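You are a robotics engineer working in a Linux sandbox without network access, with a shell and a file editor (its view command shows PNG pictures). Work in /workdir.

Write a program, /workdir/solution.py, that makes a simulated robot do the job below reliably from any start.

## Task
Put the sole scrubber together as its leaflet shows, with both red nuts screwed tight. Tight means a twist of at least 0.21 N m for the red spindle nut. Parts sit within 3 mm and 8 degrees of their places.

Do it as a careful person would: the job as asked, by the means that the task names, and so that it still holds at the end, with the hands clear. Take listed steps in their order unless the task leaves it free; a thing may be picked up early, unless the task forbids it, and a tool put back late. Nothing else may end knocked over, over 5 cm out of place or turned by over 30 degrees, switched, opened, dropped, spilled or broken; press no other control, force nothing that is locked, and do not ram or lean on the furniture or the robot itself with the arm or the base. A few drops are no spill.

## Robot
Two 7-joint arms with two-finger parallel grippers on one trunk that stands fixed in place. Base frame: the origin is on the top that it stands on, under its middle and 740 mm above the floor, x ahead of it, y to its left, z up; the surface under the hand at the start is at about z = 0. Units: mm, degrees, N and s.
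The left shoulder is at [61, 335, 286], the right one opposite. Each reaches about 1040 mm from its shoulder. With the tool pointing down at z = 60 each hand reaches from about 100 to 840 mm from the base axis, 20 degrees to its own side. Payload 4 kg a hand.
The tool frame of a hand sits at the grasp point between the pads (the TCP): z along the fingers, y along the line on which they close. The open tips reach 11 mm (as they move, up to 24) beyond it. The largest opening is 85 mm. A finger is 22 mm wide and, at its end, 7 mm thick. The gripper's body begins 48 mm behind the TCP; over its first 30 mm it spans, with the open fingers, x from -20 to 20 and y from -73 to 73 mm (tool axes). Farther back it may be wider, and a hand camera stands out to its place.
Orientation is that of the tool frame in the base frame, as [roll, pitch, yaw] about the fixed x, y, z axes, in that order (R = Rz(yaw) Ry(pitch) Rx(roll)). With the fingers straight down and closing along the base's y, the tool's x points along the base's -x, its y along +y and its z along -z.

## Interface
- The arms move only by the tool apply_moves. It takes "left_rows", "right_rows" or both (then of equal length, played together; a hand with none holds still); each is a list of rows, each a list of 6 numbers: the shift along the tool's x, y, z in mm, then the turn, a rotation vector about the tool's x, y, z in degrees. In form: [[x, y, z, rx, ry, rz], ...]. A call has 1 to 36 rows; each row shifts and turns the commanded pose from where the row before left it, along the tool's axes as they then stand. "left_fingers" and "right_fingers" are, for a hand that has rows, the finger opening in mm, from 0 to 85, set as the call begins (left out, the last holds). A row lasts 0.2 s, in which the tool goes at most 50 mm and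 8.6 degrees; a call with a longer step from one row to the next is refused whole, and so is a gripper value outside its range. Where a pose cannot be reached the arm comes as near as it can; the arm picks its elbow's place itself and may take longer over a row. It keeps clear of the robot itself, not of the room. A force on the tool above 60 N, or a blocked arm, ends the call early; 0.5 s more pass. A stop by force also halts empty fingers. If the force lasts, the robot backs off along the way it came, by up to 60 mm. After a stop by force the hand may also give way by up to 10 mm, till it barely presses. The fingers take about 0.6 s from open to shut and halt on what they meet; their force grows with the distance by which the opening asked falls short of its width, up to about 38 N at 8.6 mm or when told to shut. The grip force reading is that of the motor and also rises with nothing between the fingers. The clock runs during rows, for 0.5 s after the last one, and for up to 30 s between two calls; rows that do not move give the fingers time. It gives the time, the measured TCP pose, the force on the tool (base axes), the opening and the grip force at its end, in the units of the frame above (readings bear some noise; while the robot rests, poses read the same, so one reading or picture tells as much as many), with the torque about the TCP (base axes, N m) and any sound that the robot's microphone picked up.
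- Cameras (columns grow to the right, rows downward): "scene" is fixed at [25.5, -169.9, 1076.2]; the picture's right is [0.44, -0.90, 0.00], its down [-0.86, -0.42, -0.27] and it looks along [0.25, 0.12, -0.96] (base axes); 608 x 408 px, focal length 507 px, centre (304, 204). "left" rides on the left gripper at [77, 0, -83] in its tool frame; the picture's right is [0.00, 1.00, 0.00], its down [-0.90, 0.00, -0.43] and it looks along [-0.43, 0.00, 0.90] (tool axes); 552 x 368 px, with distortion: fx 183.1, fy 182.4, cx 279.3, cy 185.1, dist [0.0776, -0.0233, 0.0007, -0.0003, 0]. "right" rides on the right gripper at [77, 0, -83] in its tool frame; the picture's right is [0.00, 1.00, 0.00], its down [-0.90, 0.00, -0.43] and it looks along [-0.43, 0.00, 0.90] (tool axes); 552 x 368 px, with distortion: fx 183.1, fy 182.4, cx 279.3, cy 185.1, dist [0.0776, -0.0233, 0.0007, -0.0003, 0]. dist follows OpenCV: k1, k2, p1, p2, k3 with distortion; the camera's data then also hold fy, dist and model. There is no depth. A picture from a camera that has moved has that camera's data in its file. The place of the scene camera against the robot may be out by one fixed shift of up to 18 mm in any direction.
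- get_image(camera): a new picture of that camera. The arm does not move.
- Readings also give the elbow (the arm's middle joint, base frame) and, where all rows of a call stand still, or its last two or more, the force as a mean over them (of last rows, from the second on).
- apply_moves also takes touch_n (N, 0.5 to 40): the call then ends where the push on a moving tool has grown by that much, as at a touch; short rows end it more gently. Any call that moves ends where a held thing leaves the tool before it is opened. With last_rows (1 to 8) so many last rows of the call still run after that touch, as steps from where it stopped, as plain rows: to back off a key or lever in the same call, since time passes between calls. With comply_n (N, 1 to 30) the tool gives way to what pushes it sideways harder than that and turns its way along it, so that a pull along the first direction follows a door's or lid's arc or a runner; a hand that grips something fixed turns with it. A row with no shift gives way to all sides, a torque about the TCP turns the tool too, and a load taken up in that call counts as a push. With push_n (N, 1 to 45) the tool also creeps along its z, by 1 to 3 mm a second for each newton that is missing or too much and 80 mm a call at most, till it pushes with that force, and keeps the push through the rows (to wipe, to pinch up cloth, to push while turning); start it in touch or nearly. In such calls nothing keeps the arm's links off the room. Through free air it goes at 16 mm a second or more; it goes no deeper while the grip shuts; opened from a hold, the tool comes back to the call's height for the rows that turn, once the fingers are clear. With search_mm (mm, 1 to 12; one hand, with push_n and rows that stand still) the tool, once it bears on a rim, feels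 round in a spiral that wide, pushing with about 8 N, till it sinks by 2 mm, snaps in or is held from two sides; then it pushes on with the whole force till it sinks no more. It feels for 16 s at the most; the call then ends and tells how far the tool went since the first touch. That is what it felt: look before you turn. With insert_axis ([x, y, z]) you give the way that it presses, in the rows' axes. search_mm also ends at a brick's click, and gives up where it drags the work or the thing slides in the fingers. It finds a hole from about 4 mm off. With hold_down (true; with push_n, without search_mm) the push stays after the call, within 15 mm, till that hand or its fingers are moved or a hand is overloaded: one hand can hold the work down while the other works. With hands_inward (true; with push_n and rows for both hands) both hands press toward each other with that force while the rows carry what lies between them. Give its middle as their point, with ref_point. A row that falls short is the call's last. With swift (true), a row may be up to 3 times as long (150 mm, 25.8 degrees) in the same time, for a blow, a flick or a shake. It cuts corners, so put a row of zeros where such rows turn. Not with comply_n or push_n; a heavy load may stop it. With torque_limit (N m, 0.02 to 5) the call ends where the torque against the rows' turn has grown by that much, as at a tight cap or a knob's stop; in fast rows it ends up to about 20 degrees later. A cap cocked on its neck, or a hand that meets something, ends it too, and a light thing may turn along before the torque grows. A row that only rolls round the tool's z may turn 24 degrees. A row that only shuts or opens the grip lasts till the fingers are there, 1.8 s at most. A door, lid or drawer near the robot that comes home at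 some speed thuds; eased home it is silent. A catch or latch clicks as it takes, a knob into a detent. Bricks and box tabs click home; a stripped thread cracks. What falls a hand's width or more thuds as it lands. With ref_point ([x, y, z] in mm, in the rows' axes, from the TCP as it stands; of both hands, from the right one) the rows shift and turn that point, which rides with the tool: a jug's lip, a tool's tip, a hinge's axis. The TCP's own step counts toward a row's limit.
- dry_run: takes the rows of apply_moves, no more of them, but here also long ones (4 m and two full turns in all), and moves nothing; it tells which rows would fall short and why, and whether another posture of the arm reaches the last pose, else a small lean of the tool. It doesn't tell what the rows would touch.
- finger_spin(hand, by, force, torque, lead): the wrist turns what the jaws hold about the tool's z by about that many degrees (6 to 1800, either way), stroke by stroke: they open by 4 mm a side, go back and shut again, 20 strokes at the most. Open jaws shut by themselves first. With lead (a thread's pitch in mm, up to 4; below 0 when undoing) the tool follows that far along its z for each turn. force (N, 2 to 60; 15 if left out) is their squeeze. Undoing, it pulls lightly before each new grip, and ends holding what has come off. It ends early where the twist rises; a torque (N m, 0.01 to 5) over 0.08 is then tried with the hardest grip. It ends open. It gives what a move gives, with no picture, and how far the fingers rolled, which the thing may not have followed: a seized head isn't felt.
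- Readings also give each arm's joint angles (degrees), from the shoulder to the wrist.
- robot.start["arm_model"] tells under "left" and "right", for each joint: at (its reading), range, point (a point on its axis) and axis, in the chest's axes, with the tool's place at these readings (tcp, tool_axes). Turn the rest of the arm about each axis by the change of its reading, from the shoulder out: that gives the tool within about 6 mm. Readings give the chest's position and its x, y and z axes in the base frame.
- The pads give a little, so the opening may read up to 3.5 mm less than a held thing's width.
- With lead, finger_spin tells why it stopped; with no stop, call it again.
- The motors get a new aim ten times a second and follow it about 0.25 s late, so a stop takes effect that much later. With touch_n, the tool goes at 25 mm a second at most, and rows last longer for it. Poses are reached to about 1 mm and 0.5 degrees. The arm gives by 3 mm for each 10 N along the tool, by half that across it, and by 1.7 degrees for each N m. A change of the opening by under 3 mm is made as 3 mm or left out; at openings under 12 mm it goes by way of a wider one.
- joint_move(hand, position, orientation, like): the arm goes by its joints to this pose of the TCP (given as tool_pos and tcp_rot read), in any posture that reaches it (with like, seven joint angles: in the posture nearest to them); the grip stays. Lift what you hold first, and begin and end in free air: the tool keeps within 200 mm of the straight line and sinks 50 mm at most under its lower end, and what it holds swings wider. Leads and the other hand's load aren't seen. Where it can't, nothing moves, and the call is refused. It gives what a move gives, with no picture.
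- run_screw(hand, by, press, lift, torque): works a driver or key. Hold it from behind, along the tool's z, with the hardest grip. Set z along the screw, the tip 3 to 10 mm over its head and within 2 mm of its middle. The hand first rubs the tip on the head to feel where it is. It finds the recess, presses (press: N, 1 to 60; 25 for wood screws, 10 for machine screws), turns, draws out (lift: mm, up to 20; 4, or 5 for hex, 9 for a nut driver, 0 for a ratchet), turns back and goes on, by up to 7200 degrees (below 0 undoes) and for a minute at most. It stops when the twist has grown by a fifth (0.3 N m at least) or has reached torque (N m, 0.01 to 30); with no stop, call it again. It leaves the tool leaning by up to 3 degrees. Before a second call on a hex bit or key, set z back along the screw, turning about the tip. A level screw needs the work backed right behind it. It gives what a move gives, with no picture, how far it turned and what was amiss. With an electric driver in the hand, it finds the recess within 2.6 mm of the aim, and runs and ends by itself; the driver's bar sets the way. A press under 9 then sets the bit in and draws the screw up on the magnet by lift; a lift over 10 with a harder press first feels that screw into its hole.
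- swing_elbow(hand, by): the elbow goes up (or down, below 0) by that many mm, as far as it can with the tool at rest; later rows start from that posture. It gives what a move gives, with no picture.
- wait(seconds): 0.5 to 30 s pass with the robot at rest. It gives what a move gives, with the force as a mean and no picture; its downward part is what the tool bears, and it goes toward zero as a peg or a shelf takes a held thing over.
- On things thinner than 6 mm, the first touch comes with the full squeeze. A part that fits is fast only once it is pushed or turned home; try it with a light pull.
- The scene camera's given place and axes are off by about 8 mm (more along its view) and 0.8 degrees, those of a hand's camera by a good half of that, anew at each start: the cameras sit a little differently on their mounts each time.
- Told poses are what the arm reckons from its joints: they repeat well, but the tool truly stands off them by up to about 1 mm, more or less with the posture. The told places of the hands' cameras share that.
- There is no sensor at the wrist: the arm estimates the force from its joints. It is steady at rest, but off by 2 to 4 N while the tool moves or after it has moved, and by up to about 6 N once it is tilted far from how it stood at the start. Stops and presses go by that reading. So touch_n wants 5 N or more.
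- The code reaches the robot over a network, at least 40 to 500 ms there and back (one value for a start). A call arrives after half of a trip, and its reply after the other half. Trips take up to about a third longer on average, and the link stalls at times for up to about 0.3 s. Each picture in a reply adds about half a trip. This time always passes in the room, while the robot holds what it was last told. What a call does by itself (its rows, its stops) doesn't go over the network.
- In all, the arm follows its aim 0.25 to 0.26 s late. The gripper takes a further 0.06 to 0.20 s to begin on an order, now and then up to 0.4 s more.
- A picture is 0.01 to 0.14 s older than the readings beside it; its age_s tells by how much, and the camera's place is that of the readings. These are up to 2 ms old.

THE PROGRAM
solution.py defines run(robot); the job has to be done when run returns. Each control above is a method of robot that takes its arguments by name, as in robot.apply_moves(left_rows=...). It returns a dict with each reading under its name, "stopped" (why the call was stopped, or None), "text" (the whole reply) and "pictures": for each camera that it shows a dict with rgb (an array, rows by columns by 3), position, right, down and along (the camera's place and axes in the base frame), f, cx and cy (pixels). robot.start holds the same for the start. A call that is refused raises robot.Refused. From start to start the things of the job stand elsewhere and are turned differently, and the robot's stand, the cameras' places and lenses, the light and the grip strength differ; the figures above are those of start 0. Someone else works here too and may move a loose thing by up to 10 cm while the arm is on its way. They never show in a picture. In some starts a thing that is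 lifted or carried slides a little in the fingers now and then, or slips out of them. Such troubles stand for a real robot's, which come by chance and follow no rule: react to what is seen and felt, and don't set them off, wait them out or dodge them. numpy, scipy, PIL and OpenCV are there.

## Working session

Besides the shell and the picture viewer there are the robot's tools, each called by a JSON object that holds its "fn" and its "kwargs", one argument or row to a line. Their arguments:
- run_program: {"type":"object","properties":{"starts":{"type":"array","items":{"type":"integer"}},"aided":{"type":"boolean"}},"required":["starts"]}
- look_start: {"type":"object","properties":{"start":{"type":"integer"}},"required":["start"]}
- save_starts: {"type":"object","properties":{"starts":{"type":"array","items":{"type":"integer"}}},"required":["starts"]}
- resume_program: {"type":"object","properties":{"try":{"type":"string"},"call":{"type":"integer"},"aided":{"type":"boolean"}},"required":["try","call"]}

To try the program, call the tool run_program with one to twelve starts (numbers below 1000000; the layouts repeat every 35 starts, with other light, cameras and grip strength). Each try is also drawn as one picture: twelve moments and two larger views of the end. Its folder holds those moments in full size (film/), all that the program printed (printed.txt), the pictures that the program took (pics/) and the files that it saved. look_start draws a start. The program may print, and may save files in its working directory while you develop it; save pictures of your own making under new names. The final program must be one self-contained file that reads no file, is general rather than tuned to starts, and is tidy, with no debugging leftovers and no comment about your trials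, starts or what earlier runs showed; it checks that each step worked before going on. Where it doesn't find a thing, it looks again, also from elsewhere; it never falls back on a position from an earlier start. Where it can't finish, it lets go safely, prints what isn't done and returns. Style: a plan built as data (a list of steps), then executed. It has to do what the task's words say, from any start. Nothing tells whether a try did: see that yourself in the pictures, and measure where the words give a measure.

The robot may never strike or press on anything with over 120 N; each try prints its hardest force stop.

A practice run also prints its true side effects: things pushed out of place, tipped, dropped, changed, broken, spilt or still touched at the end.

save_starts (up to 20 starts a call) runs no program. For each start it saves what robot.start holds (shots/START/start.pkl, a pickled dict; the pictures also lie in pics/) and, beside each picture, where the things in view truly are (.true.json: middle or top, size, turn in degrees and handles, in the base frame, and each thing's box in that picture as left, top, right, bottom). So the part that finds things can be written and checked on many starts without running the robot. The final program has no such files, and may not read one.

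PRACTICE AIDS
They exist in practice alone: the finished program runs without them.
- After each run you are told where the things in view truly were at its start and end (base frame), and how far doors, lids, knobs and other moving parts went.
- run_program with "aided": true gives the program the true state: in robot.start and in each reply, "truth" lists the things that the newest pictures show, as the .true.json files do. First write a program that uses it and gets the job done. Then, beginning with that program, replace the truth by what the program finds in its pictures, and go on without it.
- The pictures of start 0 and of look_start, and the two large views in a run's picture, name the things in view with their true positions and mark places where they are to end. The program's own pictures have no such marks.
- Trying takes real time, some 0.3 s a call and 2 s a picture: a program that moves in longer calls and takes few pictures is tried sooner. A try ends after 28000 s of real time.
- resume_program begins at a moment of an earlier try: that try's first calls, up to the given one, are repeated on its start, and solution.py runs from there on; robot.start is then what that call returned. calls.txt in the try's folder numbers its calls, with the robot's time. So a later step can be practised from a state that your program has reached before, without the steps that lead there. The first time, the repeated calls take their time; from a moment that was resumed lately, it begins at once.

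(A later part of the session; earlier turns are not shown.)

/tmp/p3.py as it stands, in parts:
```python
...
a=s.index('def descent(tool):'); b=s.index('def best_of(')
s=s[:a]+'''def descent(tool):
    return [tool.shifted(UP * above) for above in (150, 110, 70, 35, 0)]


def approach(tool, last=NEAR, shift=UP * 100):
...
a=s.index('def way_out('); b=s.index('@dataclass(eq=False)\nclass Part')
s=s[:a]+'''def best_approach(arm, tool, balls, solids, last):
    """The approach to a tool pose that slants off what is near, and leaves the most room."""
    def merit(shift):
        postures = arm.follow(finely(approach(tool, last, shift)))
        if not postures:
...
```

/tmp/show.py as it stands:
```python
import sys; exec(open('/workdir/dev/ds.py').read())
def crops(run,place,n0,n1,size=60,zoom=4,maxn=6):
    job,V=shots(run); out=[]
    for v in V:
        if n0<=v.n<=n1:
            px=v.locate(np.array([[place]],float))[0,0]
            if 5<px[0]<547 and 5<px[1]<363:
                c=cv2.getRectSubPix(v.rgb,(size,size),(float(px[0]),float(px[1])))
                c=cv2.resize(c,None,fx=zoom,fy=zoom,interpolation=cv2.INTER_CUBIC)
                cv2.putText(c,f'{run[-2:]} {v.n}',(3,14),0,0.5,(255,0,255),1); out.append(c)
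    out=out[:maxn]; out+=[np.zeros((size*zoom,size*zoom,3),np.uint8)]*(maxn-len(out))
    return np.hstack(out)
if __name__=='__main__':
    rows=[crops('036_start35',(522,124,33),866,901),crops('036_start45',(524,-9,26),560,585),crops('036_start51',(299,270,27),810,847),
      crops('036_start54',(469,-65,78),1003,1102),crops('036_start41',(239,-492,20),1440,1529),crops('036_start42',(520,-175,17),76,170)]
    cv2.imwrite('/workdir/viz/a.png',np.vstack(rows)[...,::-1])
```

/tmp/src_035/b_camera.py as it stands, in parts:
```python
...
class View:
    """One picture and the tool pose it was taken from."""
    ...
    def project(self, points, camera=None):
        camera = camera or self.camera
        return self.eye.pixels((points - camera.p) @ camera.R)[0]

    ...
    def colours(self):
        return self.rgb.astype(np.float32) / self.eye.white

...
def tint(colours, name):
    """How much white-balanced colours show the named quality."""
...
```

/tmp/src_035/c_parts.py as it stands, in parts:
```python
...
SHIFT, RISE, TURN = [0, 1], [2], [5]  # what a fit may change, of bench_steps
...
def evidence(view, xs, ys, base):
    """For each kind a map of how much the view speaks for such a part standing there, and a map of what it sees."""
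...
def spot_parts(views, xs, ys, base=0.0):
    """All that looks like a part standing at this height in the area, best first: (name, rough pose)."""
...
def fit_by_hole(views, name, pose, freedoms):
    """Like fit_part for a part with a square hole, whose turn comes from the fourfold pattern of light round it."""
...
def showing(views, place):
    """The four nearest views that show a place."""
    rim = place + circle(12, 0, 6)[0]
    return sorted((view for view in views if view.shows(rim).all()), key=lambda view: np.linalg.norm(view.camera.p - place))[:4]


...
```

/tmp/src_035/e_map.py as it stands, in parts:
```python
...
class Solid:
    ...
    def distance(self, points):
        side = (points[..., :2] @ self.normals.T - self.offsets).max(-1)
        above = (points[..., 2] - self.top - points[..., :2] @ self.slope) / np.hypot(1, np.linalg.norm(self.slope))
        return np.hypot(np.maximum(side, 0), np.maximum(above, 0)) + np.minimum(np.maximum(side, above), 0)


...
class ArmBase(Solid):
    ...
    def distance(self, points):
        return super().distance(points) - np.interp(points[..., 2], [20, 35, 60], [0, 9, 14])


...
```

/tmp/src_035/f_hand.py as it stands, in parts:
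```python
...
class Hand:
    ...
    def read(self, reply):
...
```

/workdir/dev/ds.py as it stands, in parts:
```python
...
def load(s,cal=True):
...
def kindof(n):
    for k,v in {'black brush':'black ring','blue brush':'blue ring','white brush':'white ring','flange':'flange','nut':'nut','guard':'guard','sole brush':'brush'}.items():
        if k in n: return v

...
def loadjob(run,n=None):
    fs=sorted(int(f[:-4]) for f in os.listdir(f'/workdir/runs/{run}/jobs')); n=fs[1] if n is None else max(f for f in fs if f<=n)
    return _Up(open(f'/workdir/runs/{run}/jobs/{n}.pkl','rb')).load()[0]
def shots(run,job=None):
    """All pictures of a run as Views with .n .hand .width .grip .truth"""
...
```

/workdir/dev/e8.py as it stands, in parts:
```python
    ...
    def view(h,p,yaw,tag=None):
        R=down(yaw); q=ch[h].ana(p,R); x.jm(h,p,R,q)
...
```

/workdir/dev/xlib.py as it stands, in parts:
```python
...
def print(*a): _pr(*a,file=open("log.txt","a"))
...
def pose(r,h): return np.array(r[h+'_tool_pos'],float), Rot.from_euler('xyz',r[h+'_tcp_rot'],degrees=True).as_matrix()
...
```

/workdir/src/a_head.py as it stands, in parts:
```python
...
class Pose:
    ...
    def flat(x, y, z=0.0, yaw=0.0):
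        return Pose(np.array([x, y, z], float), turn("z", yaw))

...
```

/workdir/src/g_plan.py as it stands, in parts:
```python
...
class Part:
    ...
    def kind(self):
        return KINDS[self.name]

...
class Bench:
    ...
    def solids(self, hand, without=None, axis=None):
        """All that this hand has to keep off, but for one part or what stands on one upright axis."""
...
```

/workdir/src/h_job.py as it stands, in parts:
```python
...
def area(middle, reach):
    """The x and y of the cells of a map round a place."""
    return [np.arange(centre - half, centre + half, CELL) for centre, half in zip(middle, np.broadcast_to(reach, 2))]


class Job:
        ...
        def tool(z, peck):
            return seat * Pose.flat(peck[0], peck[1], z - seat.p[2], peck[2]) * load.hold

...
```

View /workdir/viz/a.png

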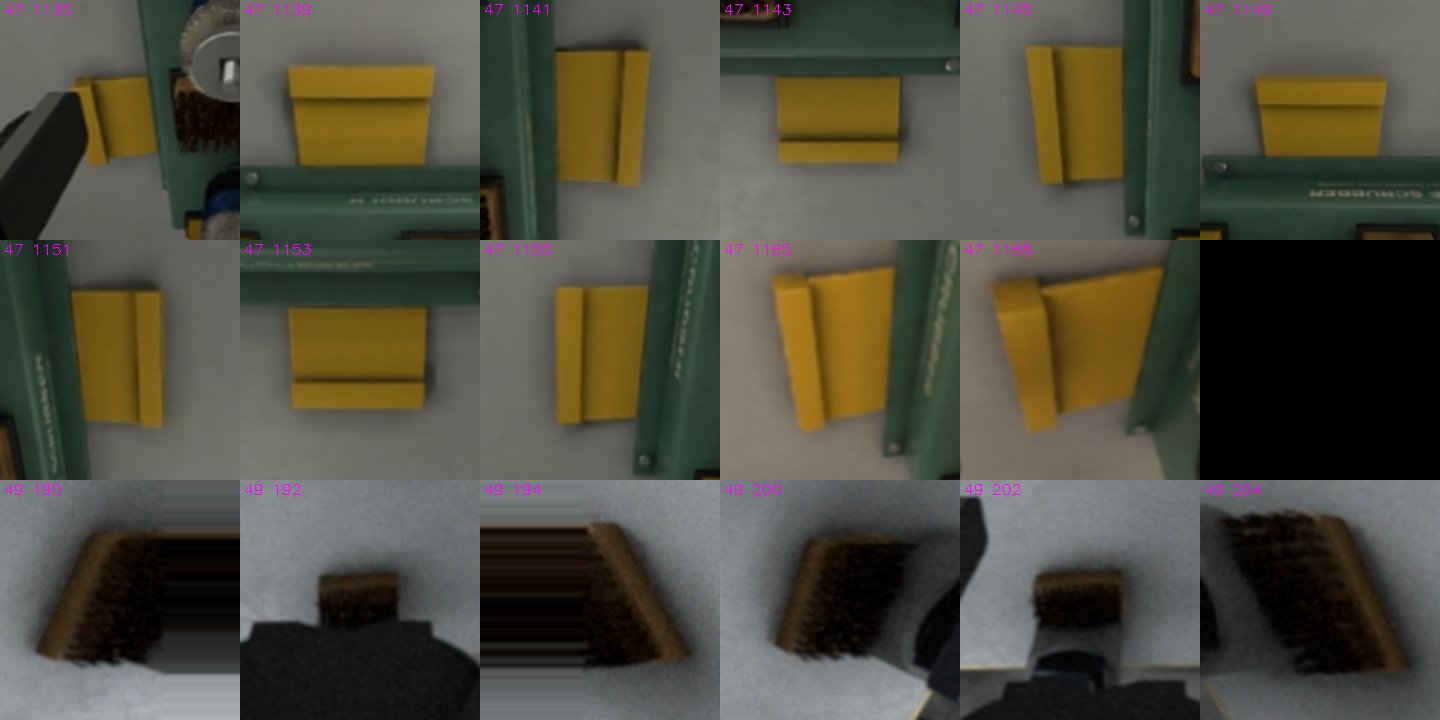

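```bash
cd /workdir; grep -ho "^pick.*" runs/03[35]_*/log.txt | awk '{print $NF, $0}' | sort -n | head -12 | cut -c1-150
cat > dev/mkfall.py <<'EOF'
"""Dataset of searches: views of each look_round, the solids, and the truth of the lost part."""
exec(open('/workdir/dev/ds.py').read())
import re
out=[]
for run in sorted(os.path.basename(d) for pat in sys.argv[2:] for d in glob.glob('/workdir/runs/'+pat)):
    L=open(f'/workdir/runs/{run}/log.txt').read().split('\n'); S=[]; cur=None
    for l in L:
        if m:=re.match(r'#(\d+) search ([a-z ]+?) (\[.*\]|None)',l): cur=dict(n0=int(m[1]),name=m[2],rounds=[]); S.append(cur)
        elif (m:=re.match(r'#(\d+) look_round \[(.*)\]',l)) and cur: cur['rounds'].append((int(m[1]),np.array(m[2].split(),float)))
        elif (m:=re.match(r'#(\d+)  found',l)) and cur: cur['n1']=int(m[1]); cur=None
    if not S: continue
    _,V=shots(run); seen=set()
    for s in S:
        if 'n1' not in s: continue
        job=loadjob(run,s['n0']); b=job.bench; name=s['name']
        vs=[v for v in V if s['n0']<v.n<=s['n1']]
        T={tuple(t['centre']):t for v in vs for t in v.truth if kindof(t['name'])==name}
        known=[p.pose(p.kind.middle) for p in b.parts if p.pose and p.name==name]
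        T=[t for c,t in T.items() if all(np.linalg.norm(k-c)>6 for k in known)]
        key=(name,tuple(T[0]['centre']) if T else None)
        if key in seen: continue
        seen.add(key)
        ends=[r[0] for r in s['rounds']][1:]+[s['n1']]
        rounds=[(p,[(v.hand,v.rgb,v.tool.p,v.tool.R) for v in vs if a<v.n<=e]) for (a,p),e in zip(s['rounds'],ends)]
        out.append(dict(run=run,n=s['n0'],name=name,truth=T,rounds=rounds)); print(run,s['n0'],name,[(t['centre'],t['tilt']) for t in T],len(rounds),flush=True)
pickle.dump(out,open(sys.argv[1],'wb'))
EOF
time python dev/mkfall.py /tmp/fall.pkl '036_*' '035_*' | tail -120
```

```text
-14.0 pick left [ 109. -401.    0.] yaw 20 lean 50 spare 8.0 gap -14.0
-7.0 pick left [620. 218.   0.] yaw 145 lean 0 spare 16.0 gap -7.0
-6.8 pick left [620. 219.   0.] yaw 220 lean 10 spare 16.0 gap -6.8
-4.1 pick right [ 109. -401.    0.] yaw 175 lean -40 spare 16.0 gap -4.1
-4.1 pick right [ 109. -401.    0.] yaw 175 lean -40 spare 16.0 gap -4.1
-4.1 pick right [ 109. -401.    0.] yaw 175 lean -40 spare 16.0 gap -4.1
-4.1 pick right [ 109. -401.    0.] yaw 175 lean -40 spare 16.0 gap -4.1
-3.5 pick right [ 109. -401.    0.] yaw 175 lean -40 spare 8.0 gap -3.5
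-3.5 pick right [ 109. -401.    0.] yaw 175 lean -40 spare 8.0 gap -3.5
-3.5 pick right [ 109. -401.    0.] yaw 175 lean -40 spare 8.0 gap -3.5
-3.5 pick right [ 109. -401.    0.] yaw 175 lean -40 spare 8.0 gap -3.5
-2.6 pick right [483. -75.  50.] yaw 330 lean 10 spare 16.0 gap -2.6
035_start11 242 blue ring [([215.0, -489.0, 27.0], 94)] 4
035_start13 388 guard [([449.0, 258.0, 31.0], 0)] 1
035_start18 247 blue ring [([421.0, 246.0, 9.0], 0)] 1
035_start18 396 flange [([352.0, -419.0, 5.0], 180)] 1
035_start18 479 guard [([227.0, 203.0, 7.0], 99)] 2
035_start36 202 blue ring [([592.0, 264.0, 9.0], 0)] 1
035_start36 360 flange [([217.0, -15.0, 5.0], 0)] 1
035_start36 504 guard [([161.0, -149.0, 7.0], 99)] 2
035_start36 583 guard [([259.0, -108.0, 45.0], 90)] 2
035_start37 140 brush [([231.0, -95.0, 16.0], 0)] 1
035_start37 330 white ring [([502.0, 347.0, 9.0], 0)] 1
035_start37 475 guard [([270.0, 344.0, 31.0], 0)] 1
035_start40 160 black ring [([334.0, -221.0, 9.0], 0)] 1
035_start43 156 black ring [([194.0, 136.0, 9.0], 0)] 1
035_start46 214 blue ring [([546.0, 261.0, 9.0], 0)] 1
035_start6 366 guard [([334.0, 235.0, 31.0], 0)] 1
035_start6 408 guard [([206.0, -271.0, 7.0], 99)] 2
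035_start8 265 white ring [([509.0, -463.0, 9.0], 0)] 1
036_start35 116 flange [([402.0, 112.0, 62.0], 0)] 2
036_start35 193 brush [([228.0, 147.0, 25.0], 98)] 2
036_start35 263 brush [([160.0, -208.0, 44.0], 98)] 2
036_start35 403 black ring [([412.0, -278.0, 9.0], 180)] 1
036_start35 466 black ring [([394.0, -229.0, 9.0], 180)] 1
036_start35 531 blue ring [([522.0, 124.0, 33.0], 56)] 2
036_start41 87 flange [([293.0, -71.0, 5.0], 0)] 1
036_start41 129 flange [([320.0, 60.0, 5.0], 0)] 1
036_start41 201 flange [([239.0, -490.0, 20.0], 78)] 8
036_start41 333 brush [([231.0, -37.0, 16.0], 180)] 2
036_start41 444 black ring [([216.0, -332.0, 9.0], 0)] 1
036_start41 487 black ring [([218.0, 150.0, 9.0], 0)] 1
036_start41 584 blue ring [([424.0, -64.0, 92.0], 178)] 2
036_start41 635 blue ring [([428.0, -339.0, 9.0], 180)] 1
036_start41 703 blue ring [([281.0, 127.0, 9.0], 180)] 3
036_start41 860 blue ring [([318.0, 106.0, 9.0], 180)] 1
036_start41 922 white ring [([493.0, 242.0, 9.0], 180)] 1
036_start41 1016 flange [([208.0, -18.0, 5.0], 180), ([239.0, -490.0, 20.0], 78)] 1
036_start41 1161 flange [([239.0, -492.0, 20.0], 81)] 7
036_start42 92 flange [([520.0, -175.0, 17.0], 138)] 7
036_start42 247 brush [([269.0, 17.0, 16.0], 0)] 1
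036_start42 345 black ring [([482.0, -323.0, 9.0], 0)] 1
036_start42 409 black ring [([309.0, -50.0, 9.0], 0)] 1
036_start42 473 blue ring [([-25.0, -129.0, 9.0], 180)] 3
036_start44 111 flange [([436.0, 191.0, 5.0], 0)] 1
036_start44 179 brush [([409.0, -70.0, 70.0], 6)] 2
036_start44 410 black ring [([290.0, -3.0, 9.0], 0)] 1
036_start44 511 blue ring [([538.0, -303.0, 9.0], 0)] 1
036_start44 573 blue ring [([448.0, 119.0, 9.0], 0)] 1
036_start44 688 flange [([313.0, -413.0, 5.0], 0)] 1
036_start44 921 nut [([140.0, -143.0, 7.0], 180)] 4
036_start44 1037 nut [([174.0, 159.0, 15.0], 90)] 2
036_start45 114 flange [([321.0, 19.0, 5.0], 0)] 1
036_start45 269 blue ring [([402.0, 193.0, 9.0], 0)] 1
036_start45 330 blue ring [([524.0, -9.0, 26.0], 46)] 1
036_start47 87 flange [([285.0, -29.0, 5.0], 0)] 1
036_start47 154 flange [([294.0, 96.0, 5.0], 180)] 1
036_start47 214 brush [([390.0, -228.0, 16.0], 0)] 1
036_start47 275 black ring [([25.0, 231.0, 9.0], 0)] 7
036_start47 492 blue ring [([507.0, -363.0, 9.0], 0)] 1
036_start47 590 white ring [([173.0, -111.0, 9.0], 0)] 1
036_start47 681 flange [([321.0, -24.0, 5.0], 0)] 1
036_start47 747 flange [([315.0, -3.0, 5.0], 0)] 1
036_start47 812 guard [([249.0, 99.0, 7.0], 99)] 2
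036_start47 941 guard [([309.0, -76.0, 7.0], 99)] 2
036_start47 993 guard [([315.0, -74.0, 7.0], 99)] 2
036_start47 1043 guard [([315.0, -75.0, 7.0], 99)] 2
036_start49 141 brush [([57.0, -137.0, 16.0], 0)] 1
036_start49 194 brush [([73.0, -6.0, 16.0], 0)] 1
036_start50 88 flange [([228.0, -224.0, 5.0], 0)] 1
036_start50 153 flange [([256.0, 8.0, 5.0], 0)] 1
036_start50 183 flange [([385.0, 235.0, 5.0], 0)] 1
036_start50 244 brush [([307.0, -56.0, 16.0], 0)] 1
036_start50 307 black ring [([462.0, -216.0, 9.0], 0)] 1
036_start50 466 white ring [([475.0, 343.0, 9.0], 0)] 1
036_start50 530 flange [([242.0, -208.0, 5.0], 0)] 1
036_start50 599 flange [([282.0, -55.0, 5.0], 0)] 1
036_start50 661 guard [([191.0, -46.0, 7.0], 99)] 2
036_start50 729 guard [([201.0, -64.0, 7.0], 99)] 2
036_start50 774 guard [([207.0, -83.0, 7.0], 99)] 2
036_start50 823 guard [([215.0, -103.0, 7.0], 99)] 2
036_start50 874 guard [([221.0, -125.0, 7.0], 99)] 2
036_start50 1003 nut [([337.0, -1.0, 8.0], 7)] 1
036_start51 87 flange [([164.0, -107.0, 5.0], 180)] 1
036_start51 154 flange [([229.0, 93.0, 5.0], 180)] 1
036_start51 221 brush [([340.0, -181.0, 16.0], 180)] 2
036_start51 339 black ring [([454.0, 225.0, 9.0], 0)] 1
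036_start51 405 black ring [([299.0, 270.0, 27.0], 90)] 3
036_start52 97 flange [([255.0, 16.0, 5.0], 0)] 1
036_start52 158 flange [([392.0, -113.0, 59.0], 12)] 2
036_start52 264 black ring [([174.0, 48.0, 9.0], 180)] 1
036_start52 325 black ring [([194.0, 72.0, 9.0], 0)] 1
036_start52 385 blue ring [([411.0, 156.0, 9.0], 0)] 1
036_start52 427 blue ring [([383.0, -365.0, 9.0], 0)] 1
036_start52 518 white ring [([200.0, -52.0, 9.0], 180)] 4
036_start52 619 white ring [([343.0, 177.0, 9.0], 0)] 1
036_start52 684 flange [([254.0, 15.0, 5.0], 0)] 1
036_start52 738 flange [([396.0, -115.0, 58.0], 12)] 2
036_start52 874 guard [([206.0, -177.0, 7.0], 99)] 2
036_start52 1007 guard [([304.0, 135.0, 7.0], 99)] 2
036_start52 1147 nut [([120.0, -312.0, 15.0], 90)] 2
036_start53 95 flange [([272.0, -110.0, 5.0], 180)] 1
036_start53 156 flange [([358.0, -293.0, 5.0], 0)] 1
036_start53 305 black ring [([277.0, 357.0, 9.0], 180), ([427.0, -329.0, 9.0], 0)] 6
036_start53 389 black ring [([427.0, -329.0, 9.0], 0)] 1
036_start53 501 blue ring [([368.0, 133.0, 9.0], 0)] 1
036_start53 633 flange [([267.0, -96.0, 5.0], 180)] 1
036_start53 741 guard [([266.0, 214.0, 7.0], 99)] 2
036_start53 789 guard [([260.0, 193.0, 7.0], 99)] 2
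036_start53 842 guard [([253.0, 174.0, 7.0], 99)] 2
036_start53 894 guard [([245.0, 157.0, 7.0], 99)] 2
036_start53 942 guard [([235.0, 138.0, 7.0], 99)] 2
036_start54 95 flange [([297.0, -80.0, 5.0], 180)] 7
036_start54 274 brush [([317.0, 28.0, 19.0], 6)] 1
036_start54 363 black ring [([562.0, -430.0, 9.0], 0)] 1
036_start54 401 black ring [([299.0, -88.0, 18.0], 180)] 1
036_start54 508 black ring [([281.0, 24.0, 17.0], 18)] 1
036_start54 715 black ring [([381.0, 222.0, 9.0], 0)] 1
036_start54 806 blue ring [([521.0, -170.0, 53.0], 149)] 2
036_start54 948 white ring [([483.0, 66.0, 9.0], 0)] 1
036_start54 1014 white ring [([469.0, -65.0, 78.0], 68)] 7
real	0m20.009s
user	0m17.710s
sys	0m2.317s
```

```bash
cd /workdir; grep -A32 "DROP guard" runs/036_start50/log.txt | grep -E "pick|found|held|set_down|DROP|SETB" | cut -c1-200;  grep -A62 "DROP guard" runs/036_start53/log.txt | grep -E "pick|found|held|set_down|DROP|SETB" | cut -c1-200; python dev/calls.py 036_start53 765 778 guard | cut -c1-200; python - <<'EOF'
exec(open('/tmp/show.py').read().split("if __name__")[0])
rows=[crops('036_start54',(297,-80,9),95,170,size=80,zoom=3),crops('036_start53',(266,214,7),755,780,size=120,zoom=2),crops('036_start50',(191,-46,7),670,700,size=120,zoom=2)]
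cv2.imwrite('/workdir/viz/a.png',np.vstack(rows)[...,::-1])
EOF
```

```text
#649 DROP guard [330. -47. 233.] [ 18. -39.   0.]
!! #651 t=1545.6 SETBACK in mount: the guard has slipped out of the fingers
#681  found (array([189.98, -45.06,   6.79]), array([ 0.  ,  0.99, -0.14]), array([-0.83, -0.56,  0.  ])) truth ([191.0, -46.0, 7.0], 124.0, 99)
pick right [ 393. -397.    0.] up [0. 0. 1.] axis 1 yaw 202 lean 0 spare 16.0 gap 31.7
  held #692 [ 392.52 -396.84] 23.3 w 4.0 in tool [ 0.74 -0.   65.  ] truth ([394.0, -397.0, 31.0], 113.0, 0)
pick right [207. -71.  11.] up [ 0.   1.  -0.1] axis 2 yaw 34 lean 40 spare 16.0 gap 32.8
!! #716 t=1727.1 SETBACK in take: the fingers did not close well on the guard
!! #717 t=1729.5 SETBACK in recover: the tool did not arrive: it fell short
#749  found (array([199.62, -62.73,   6.79]), array([ 0.  ,  0.99, -0.14]), array([-0.85, -0.53,  0.  ])) truth ([201.0, -64.0, 7.0], 122.0, 99)
pick right [216. -89.  11.] up [ 0.   1.  -0.1] axis 2 yaw 212 lean -30 spare 16.0 gap 36.7
!! #760 t=1856.3 SETBACK in take: the fingers did not close well on the guard
!! #761 t=1858.6 SETBACK in recover: the tool did not arrive: it fell short
#729 DROP guard [202. 243. 216.] [ 40. -69.   0.]
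!! #731 t=2037.6 SETBACK in mount: the guard has slipped out of the fingers
#765  found (array([266.82, 215.15,   6.79]), array([-0.  ,  0.99, -0.14]), array([-1.  ,  0.06, -0.  ])) truth ([266.0, 214.0, 7.0], 86.0, 99)
pick left [265. 185.  11.] up [-0.   1.  -0.1] axis 2 yaw 176 lean -20 spare 16.0 gap 8.8
#775 t=2171.2 apply_moves STOP stopped in row 1 (left hand): the held thing left the tool; the commanded pose is now the measured one []
!! #776 t=2172.8 SETBACK in take: the fingers did not close well on the guard
#813  found (array([260.93, 193.66,   6.79]), array([ 0.  ,  0.99, -0.14]), array([-0.99,  0.14,  0.  ])) truth ([260.0, 193.0, 7.0], 82.0, 99)
pick right [257. 163.  11.] up [ 0.   1.  -0.1] axis 2 yaw 172 lean -20 spare 16.0 gap 32.9
!! #828 t=2336.3 SETBACK in take: the fingers did not close well on the guard
!! #829 t=2338.8 SETBACK in recover: the tool did not arrive: it fell short
#866  found (array([254.14, 175.01,   6.79]), array([ 0.  ,  0.99, -0.14]), array([-0.98,  0.22,  0.  ])) truth ([253.0, 174.0, 7.0], 77.0, 99)
pick right [247. 145.  11.] up [ 0.   1.  -0.1] axis 2 yaw 348 lean 40 spare 16.0 gap 27.8
!! #881 t=2501.2 SETBACK in take: the fingers did not close well on the guard
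!! #882 t=2503.8 SETBACK in recover: the tool did not arrive: it fell short
#918  found (array([246.23, 157.56,   6.79]), array([ 0.  ,  0.99, -0.14]), array([-0.97,  0.26,  0.  ])) truth ([245.0, 157.0, 7.0], 75.0, 99)
pick left [238. 128.  11.] up [ 0.   1.  -0.1] axis 2 yaw 165 lean -30 spare 16.0 gap 30.8
!! #929 t=2643.7 SETBACK in take: the fingers did not close well on the guard
!! #930 t=2646.2 SETBACK in recover: the tool did not arrive: it fell short
#964  found (array([235.58, 137.45,   6.79]), array([ 0.  ,  0.99, -0.14]), array([ 0.94, -0.34,  0.  ])) truth ([235.0, 138.0, 7.0], 70.0, 99)
pick left [246. 166.  11.] up [ 0.   1.  -0.1] axis 2 yaw 340 lean 30 spare 16.0 gap 17.6
  held #977 [246.98 166.34] -20.7 w 62.1 in tool [-8.13 29.84 19.64] truth ([235.0, 140.0, 7.0], 70.0, 98)
#980 set_down
pick left [388. 220.  45.] up [ 1.  0. -0.] axis 1 yaw 300 lean 40 spare 16.0 gap 30.6
  held #1002 [389.1  220.91] -152.0 w 4.1 in tool [30.68  0.   42.51] truth ([404.0, 194.0, 45.0], 28.0, 90)
#1005 set_down
pick left [320. 200.   0.] up [0. 0. 1.] axis 1 yaw 150 lean 0 spare 16.0 gap 46.3
  held #1025 [319.68 199.79] -30.3 w 4.1 in tool [-0.76  0.   64.4 ] truth ([319.0, 200.0, 31.0], -120.0, 0)
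pick left [144.  27.   0.] up [0. 0. 1.] axis None yaw 325 lean 10 spare 16.0 gap 30.1
765 image left [([266.0, 214.0, 7.0], 86.0, 99)]
766 t=2149.5 apply l 1 {'left_fingers': 78.0} p [269.5 213.6 200. ] r [-180.    0.   90.] w 78.3 g 0.1 F [ 0.3  0.1 -0.3]   [([266.0, 214.0, 7.0], 86.0, 99)]
767 t=2156.5 joint l   p [260.5 222.4 173.7] r [171.  20.  -6.] w 78.3 g 0.0 F [0.6 1.  1. ] q [ 12.  14.  -2. 123. -12.  62.  -1.]  [([266.0, 214.0, 7.0], 86.0, 99)]
768 dry_run every row is in reach
769 t=2158.0 apply l 1 {'left_fingers': 85.0} p [260.5 222.5 173.7] r [172.  20.  -6.] w 85.3 g 0.1 F [0.9 1.  1.2]   [([266.0, 214.0, 7.0], 86.0, 99)]
770 image left [([266.0, 214.0, 7.0], 86.0, 99)]
771 t=2162.8 apply l 3 {'touch_n': 12, 'left_fingers': 78.0} p [260.1 221.9  98.6] r [171.  20.  -6.] w 78.3 g 0.1 F [-0.3  0.6  1. ]   [([266.0, 214.0, 7.0], 86.0, 99)]
772 t=2165.1 apply l 2 {'touch_n': 12, 'left_fingers': 78.0} p [285.  222.2  72.9] r [172.  20.  -6.] w 78.3 g 0.1 F [-1.4  0.9  2.1]   [([266.0, 214.0, 7.0], 86.0, 99)]
773 image left [([266.0, 214.0, 7.0], 86.0, 99)]
774 t=2169.0 apply l 10 {'touch_n': 8} p [270.3 217.8  27.1] r [172.  20. -10.] w 78.3 g 0.1 F [0.6 0.4 2. ]   [([266.0, 214.0, 7.0], 86.0, 99)]
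775 t=2171.2 apply l 1 {'left_fingers': 0.0} p [270.7 217.7  34. ] r [171.  19. -10.] w 18.3 g 30.9 F [0.4 1.  2.1]  stopped in row 1 (left hand): the held thing left the tool; the comman [([260.0, 19
776 t=2172.8 apply l 1 {'left_fingers': 78.0} p [270.8 217.7  33.9] r [171.  19. -10.] w 78.9 g 0.2 F [0.6 0.8 1.1]   [([260.0, 193.0, 7.0], 82.0, 99)]
777 t=2175.3 apply l 2 {'touch_n': 20} p [284.7 222.6  74. ] r [172.  20.  -6.] w 78.9 g 0.0 F [ 0.1 -0.1 -0.2]   [([260.0, 193.0, 7.0], 82.0, 99)]
778 t=2177.6 apply l 2 {'touch_n': 20} p [259.7 222.6  98.9] r [172.  20.  -6.] w 78.9 g 0.1 F [1.1 0.4 0.2]   [([260.0, 193.0, 7.0], 82.0, 99)]
```

View /workdir/viz/a.png

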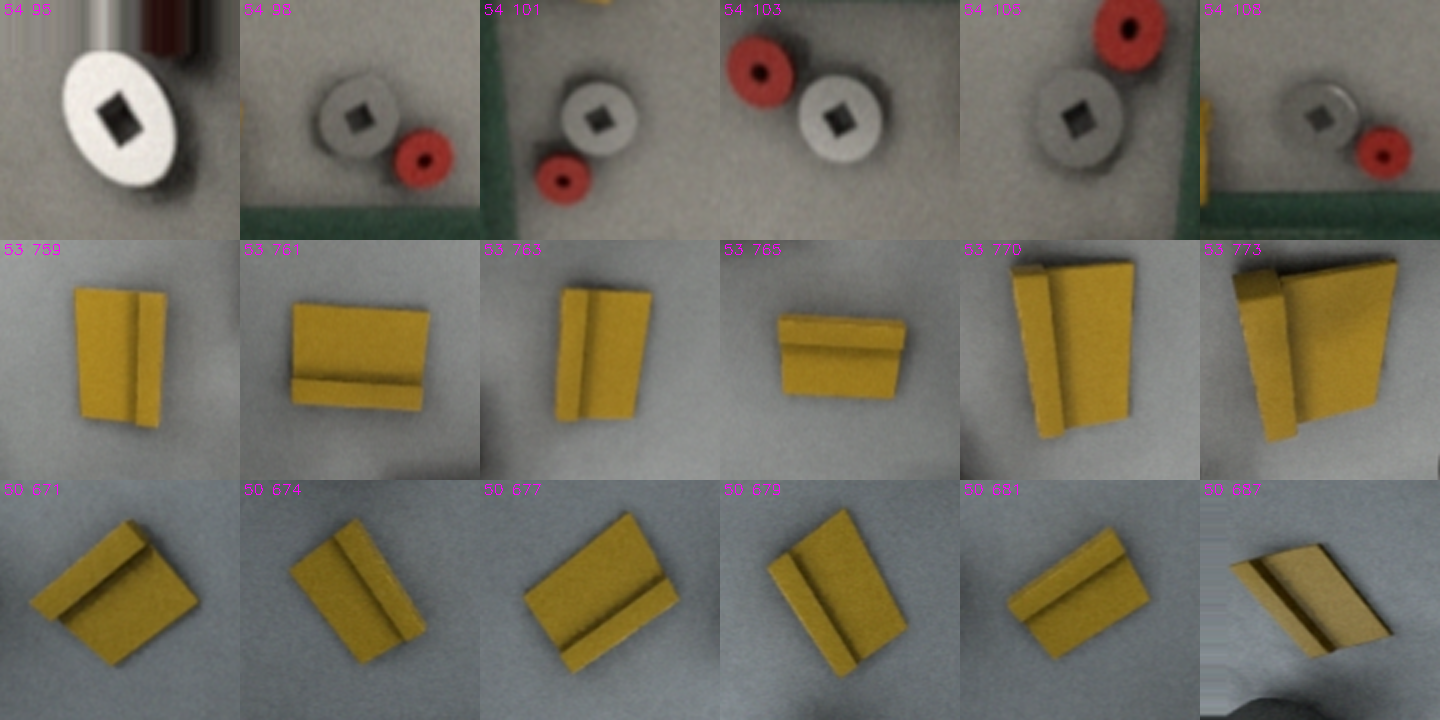

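```bash
cd /workdir; cp -r src /tmp/src_036; cat > dev/fall.py <<'EOF'
exec(open('/workdir/dev/ds.py').read())
D=pickle.load(open(os.environ.get('FALL','/tmp/fall.pkl'),'rb'))
def case(d):
    job=loadjob(d['run'],d['n']); eyes={h.name:h.eye for h in job.hands}
    return job,[(p,[View(eyes[h],rgb,Pose(tp,tR)) for h,rgb,tp,tR in vs]) for p,vs in d['rounds']]
def get(run,n): return next(d for d in D if d['run'].endswith(run) and d['n']==n)
EOF
cat > /tmp/f1.py <<'EOF'
exec(open('/workdir/dev/fall.py').read())
d=get('54',95); job,R=case(d); place,views=R[0]; xs,ys=area(place,240)
print(place,[(n,p.p) for n,p in spot_parts(views,xs,ys) if n=='flange'])
rough=Pose.flat(297,-80); print(len(showing(views,rough.p)),fit_by_hole(showing(views,rough.p),'flange',rough,SHIFT))
for v in views:
    m,s=evidence(v,xs,ys,0); i=np.abs(xs-297).argmin(); j=np.abs(ys+80).argmin(); print(m['flange'][i-2:i+3,j-2:j+3].max(),s[i,j])
print([(p.name,p.pose and p.pose.p) for p in job.bench.parts if p.name in('flange','nut')])
print(sorted(s.distance(np.array([297,-80,4.5])) for s in job.bench.solids(job.hands[0]))[:3])
EOF
python /tmp/f1.py
```

```text
[ 284.11 -122.96  189.5 ] [('flange', array([296.11, -78.96,   0.  ])), ('flange', array([258.11,  29.04,   0.  ])), ('flange', array([ 388.11, -336.96,    0.  ]))]
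4 (Pose(p=array([296.83, -80.05,   0.  ]), R=array([[ 0.88, -0.47,  0.  ],
       [ 0.47,  0.88,  0.  ],
       [ 0.  ,  0.  ,  1.  ]])), np.float64(1.0))
1.0 True
1.0 True
1.0 True
1.0 True
[('flange', array([ 321.14, -432.  ,    0.  ])), ('flange', array([ 388.04, -336.88,    0.  ])), ('flange', array([258.54,  29.3 ,   0.  ])), ('flange', None), ('nut', array([306.05, -77.89,   0.  ])), ('nut', array([ 474.6, -372.4,    0. ]))]
[np.float64(-5.62908952545996), np.float64(40.7857227045934), np.float64(59.15490039563235)]
```

```bash
cd /workdir; cat > /tmp/f2.py <<'EOF'
exec(open('/workdir/dev/fall.py').read())
def holes(view):
    c=view.colours(); light=cv2.GaussianBlur(tint(c,'light'),(0,0),0.6)
    face=cv2.morphologyEx(light,cv2.MORPH_CLOSE,cv2.getStructuringElement(cv2.MORPH_ELLIPSE,(17,17)))
    return 0.78-light/face
rows=[]
for key in [('41',201),('42',92),('52',158),('35',116),('54',95)]:
    d=get(*key); job,R=case(d); c=np.array(d['truth'][0]['centre']); V=showing([v for _,vs in R for v in vs],c); row=[]
    for v in V:
        px=v.project(c[None])[0]; m=holes(v); im=v.rgb.copy(); im2=im.copy(); im2[m>0]=(255,0,255)
        for x in (im,im2): row.append(cv2.resize(cv2.getRectSubPix(x,(60,60),tuple(map(float,px))),None,fx=3,fy=3,interpolation=cv2.INTER_NEAREST))
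    rows.append(np.hstack(row))
cv2.imwrite('/workdir/viz/a.png',np.vstack(rows)[...,::-1])
EOF
python /tmp/f2.py
```

```text
(no output)
```

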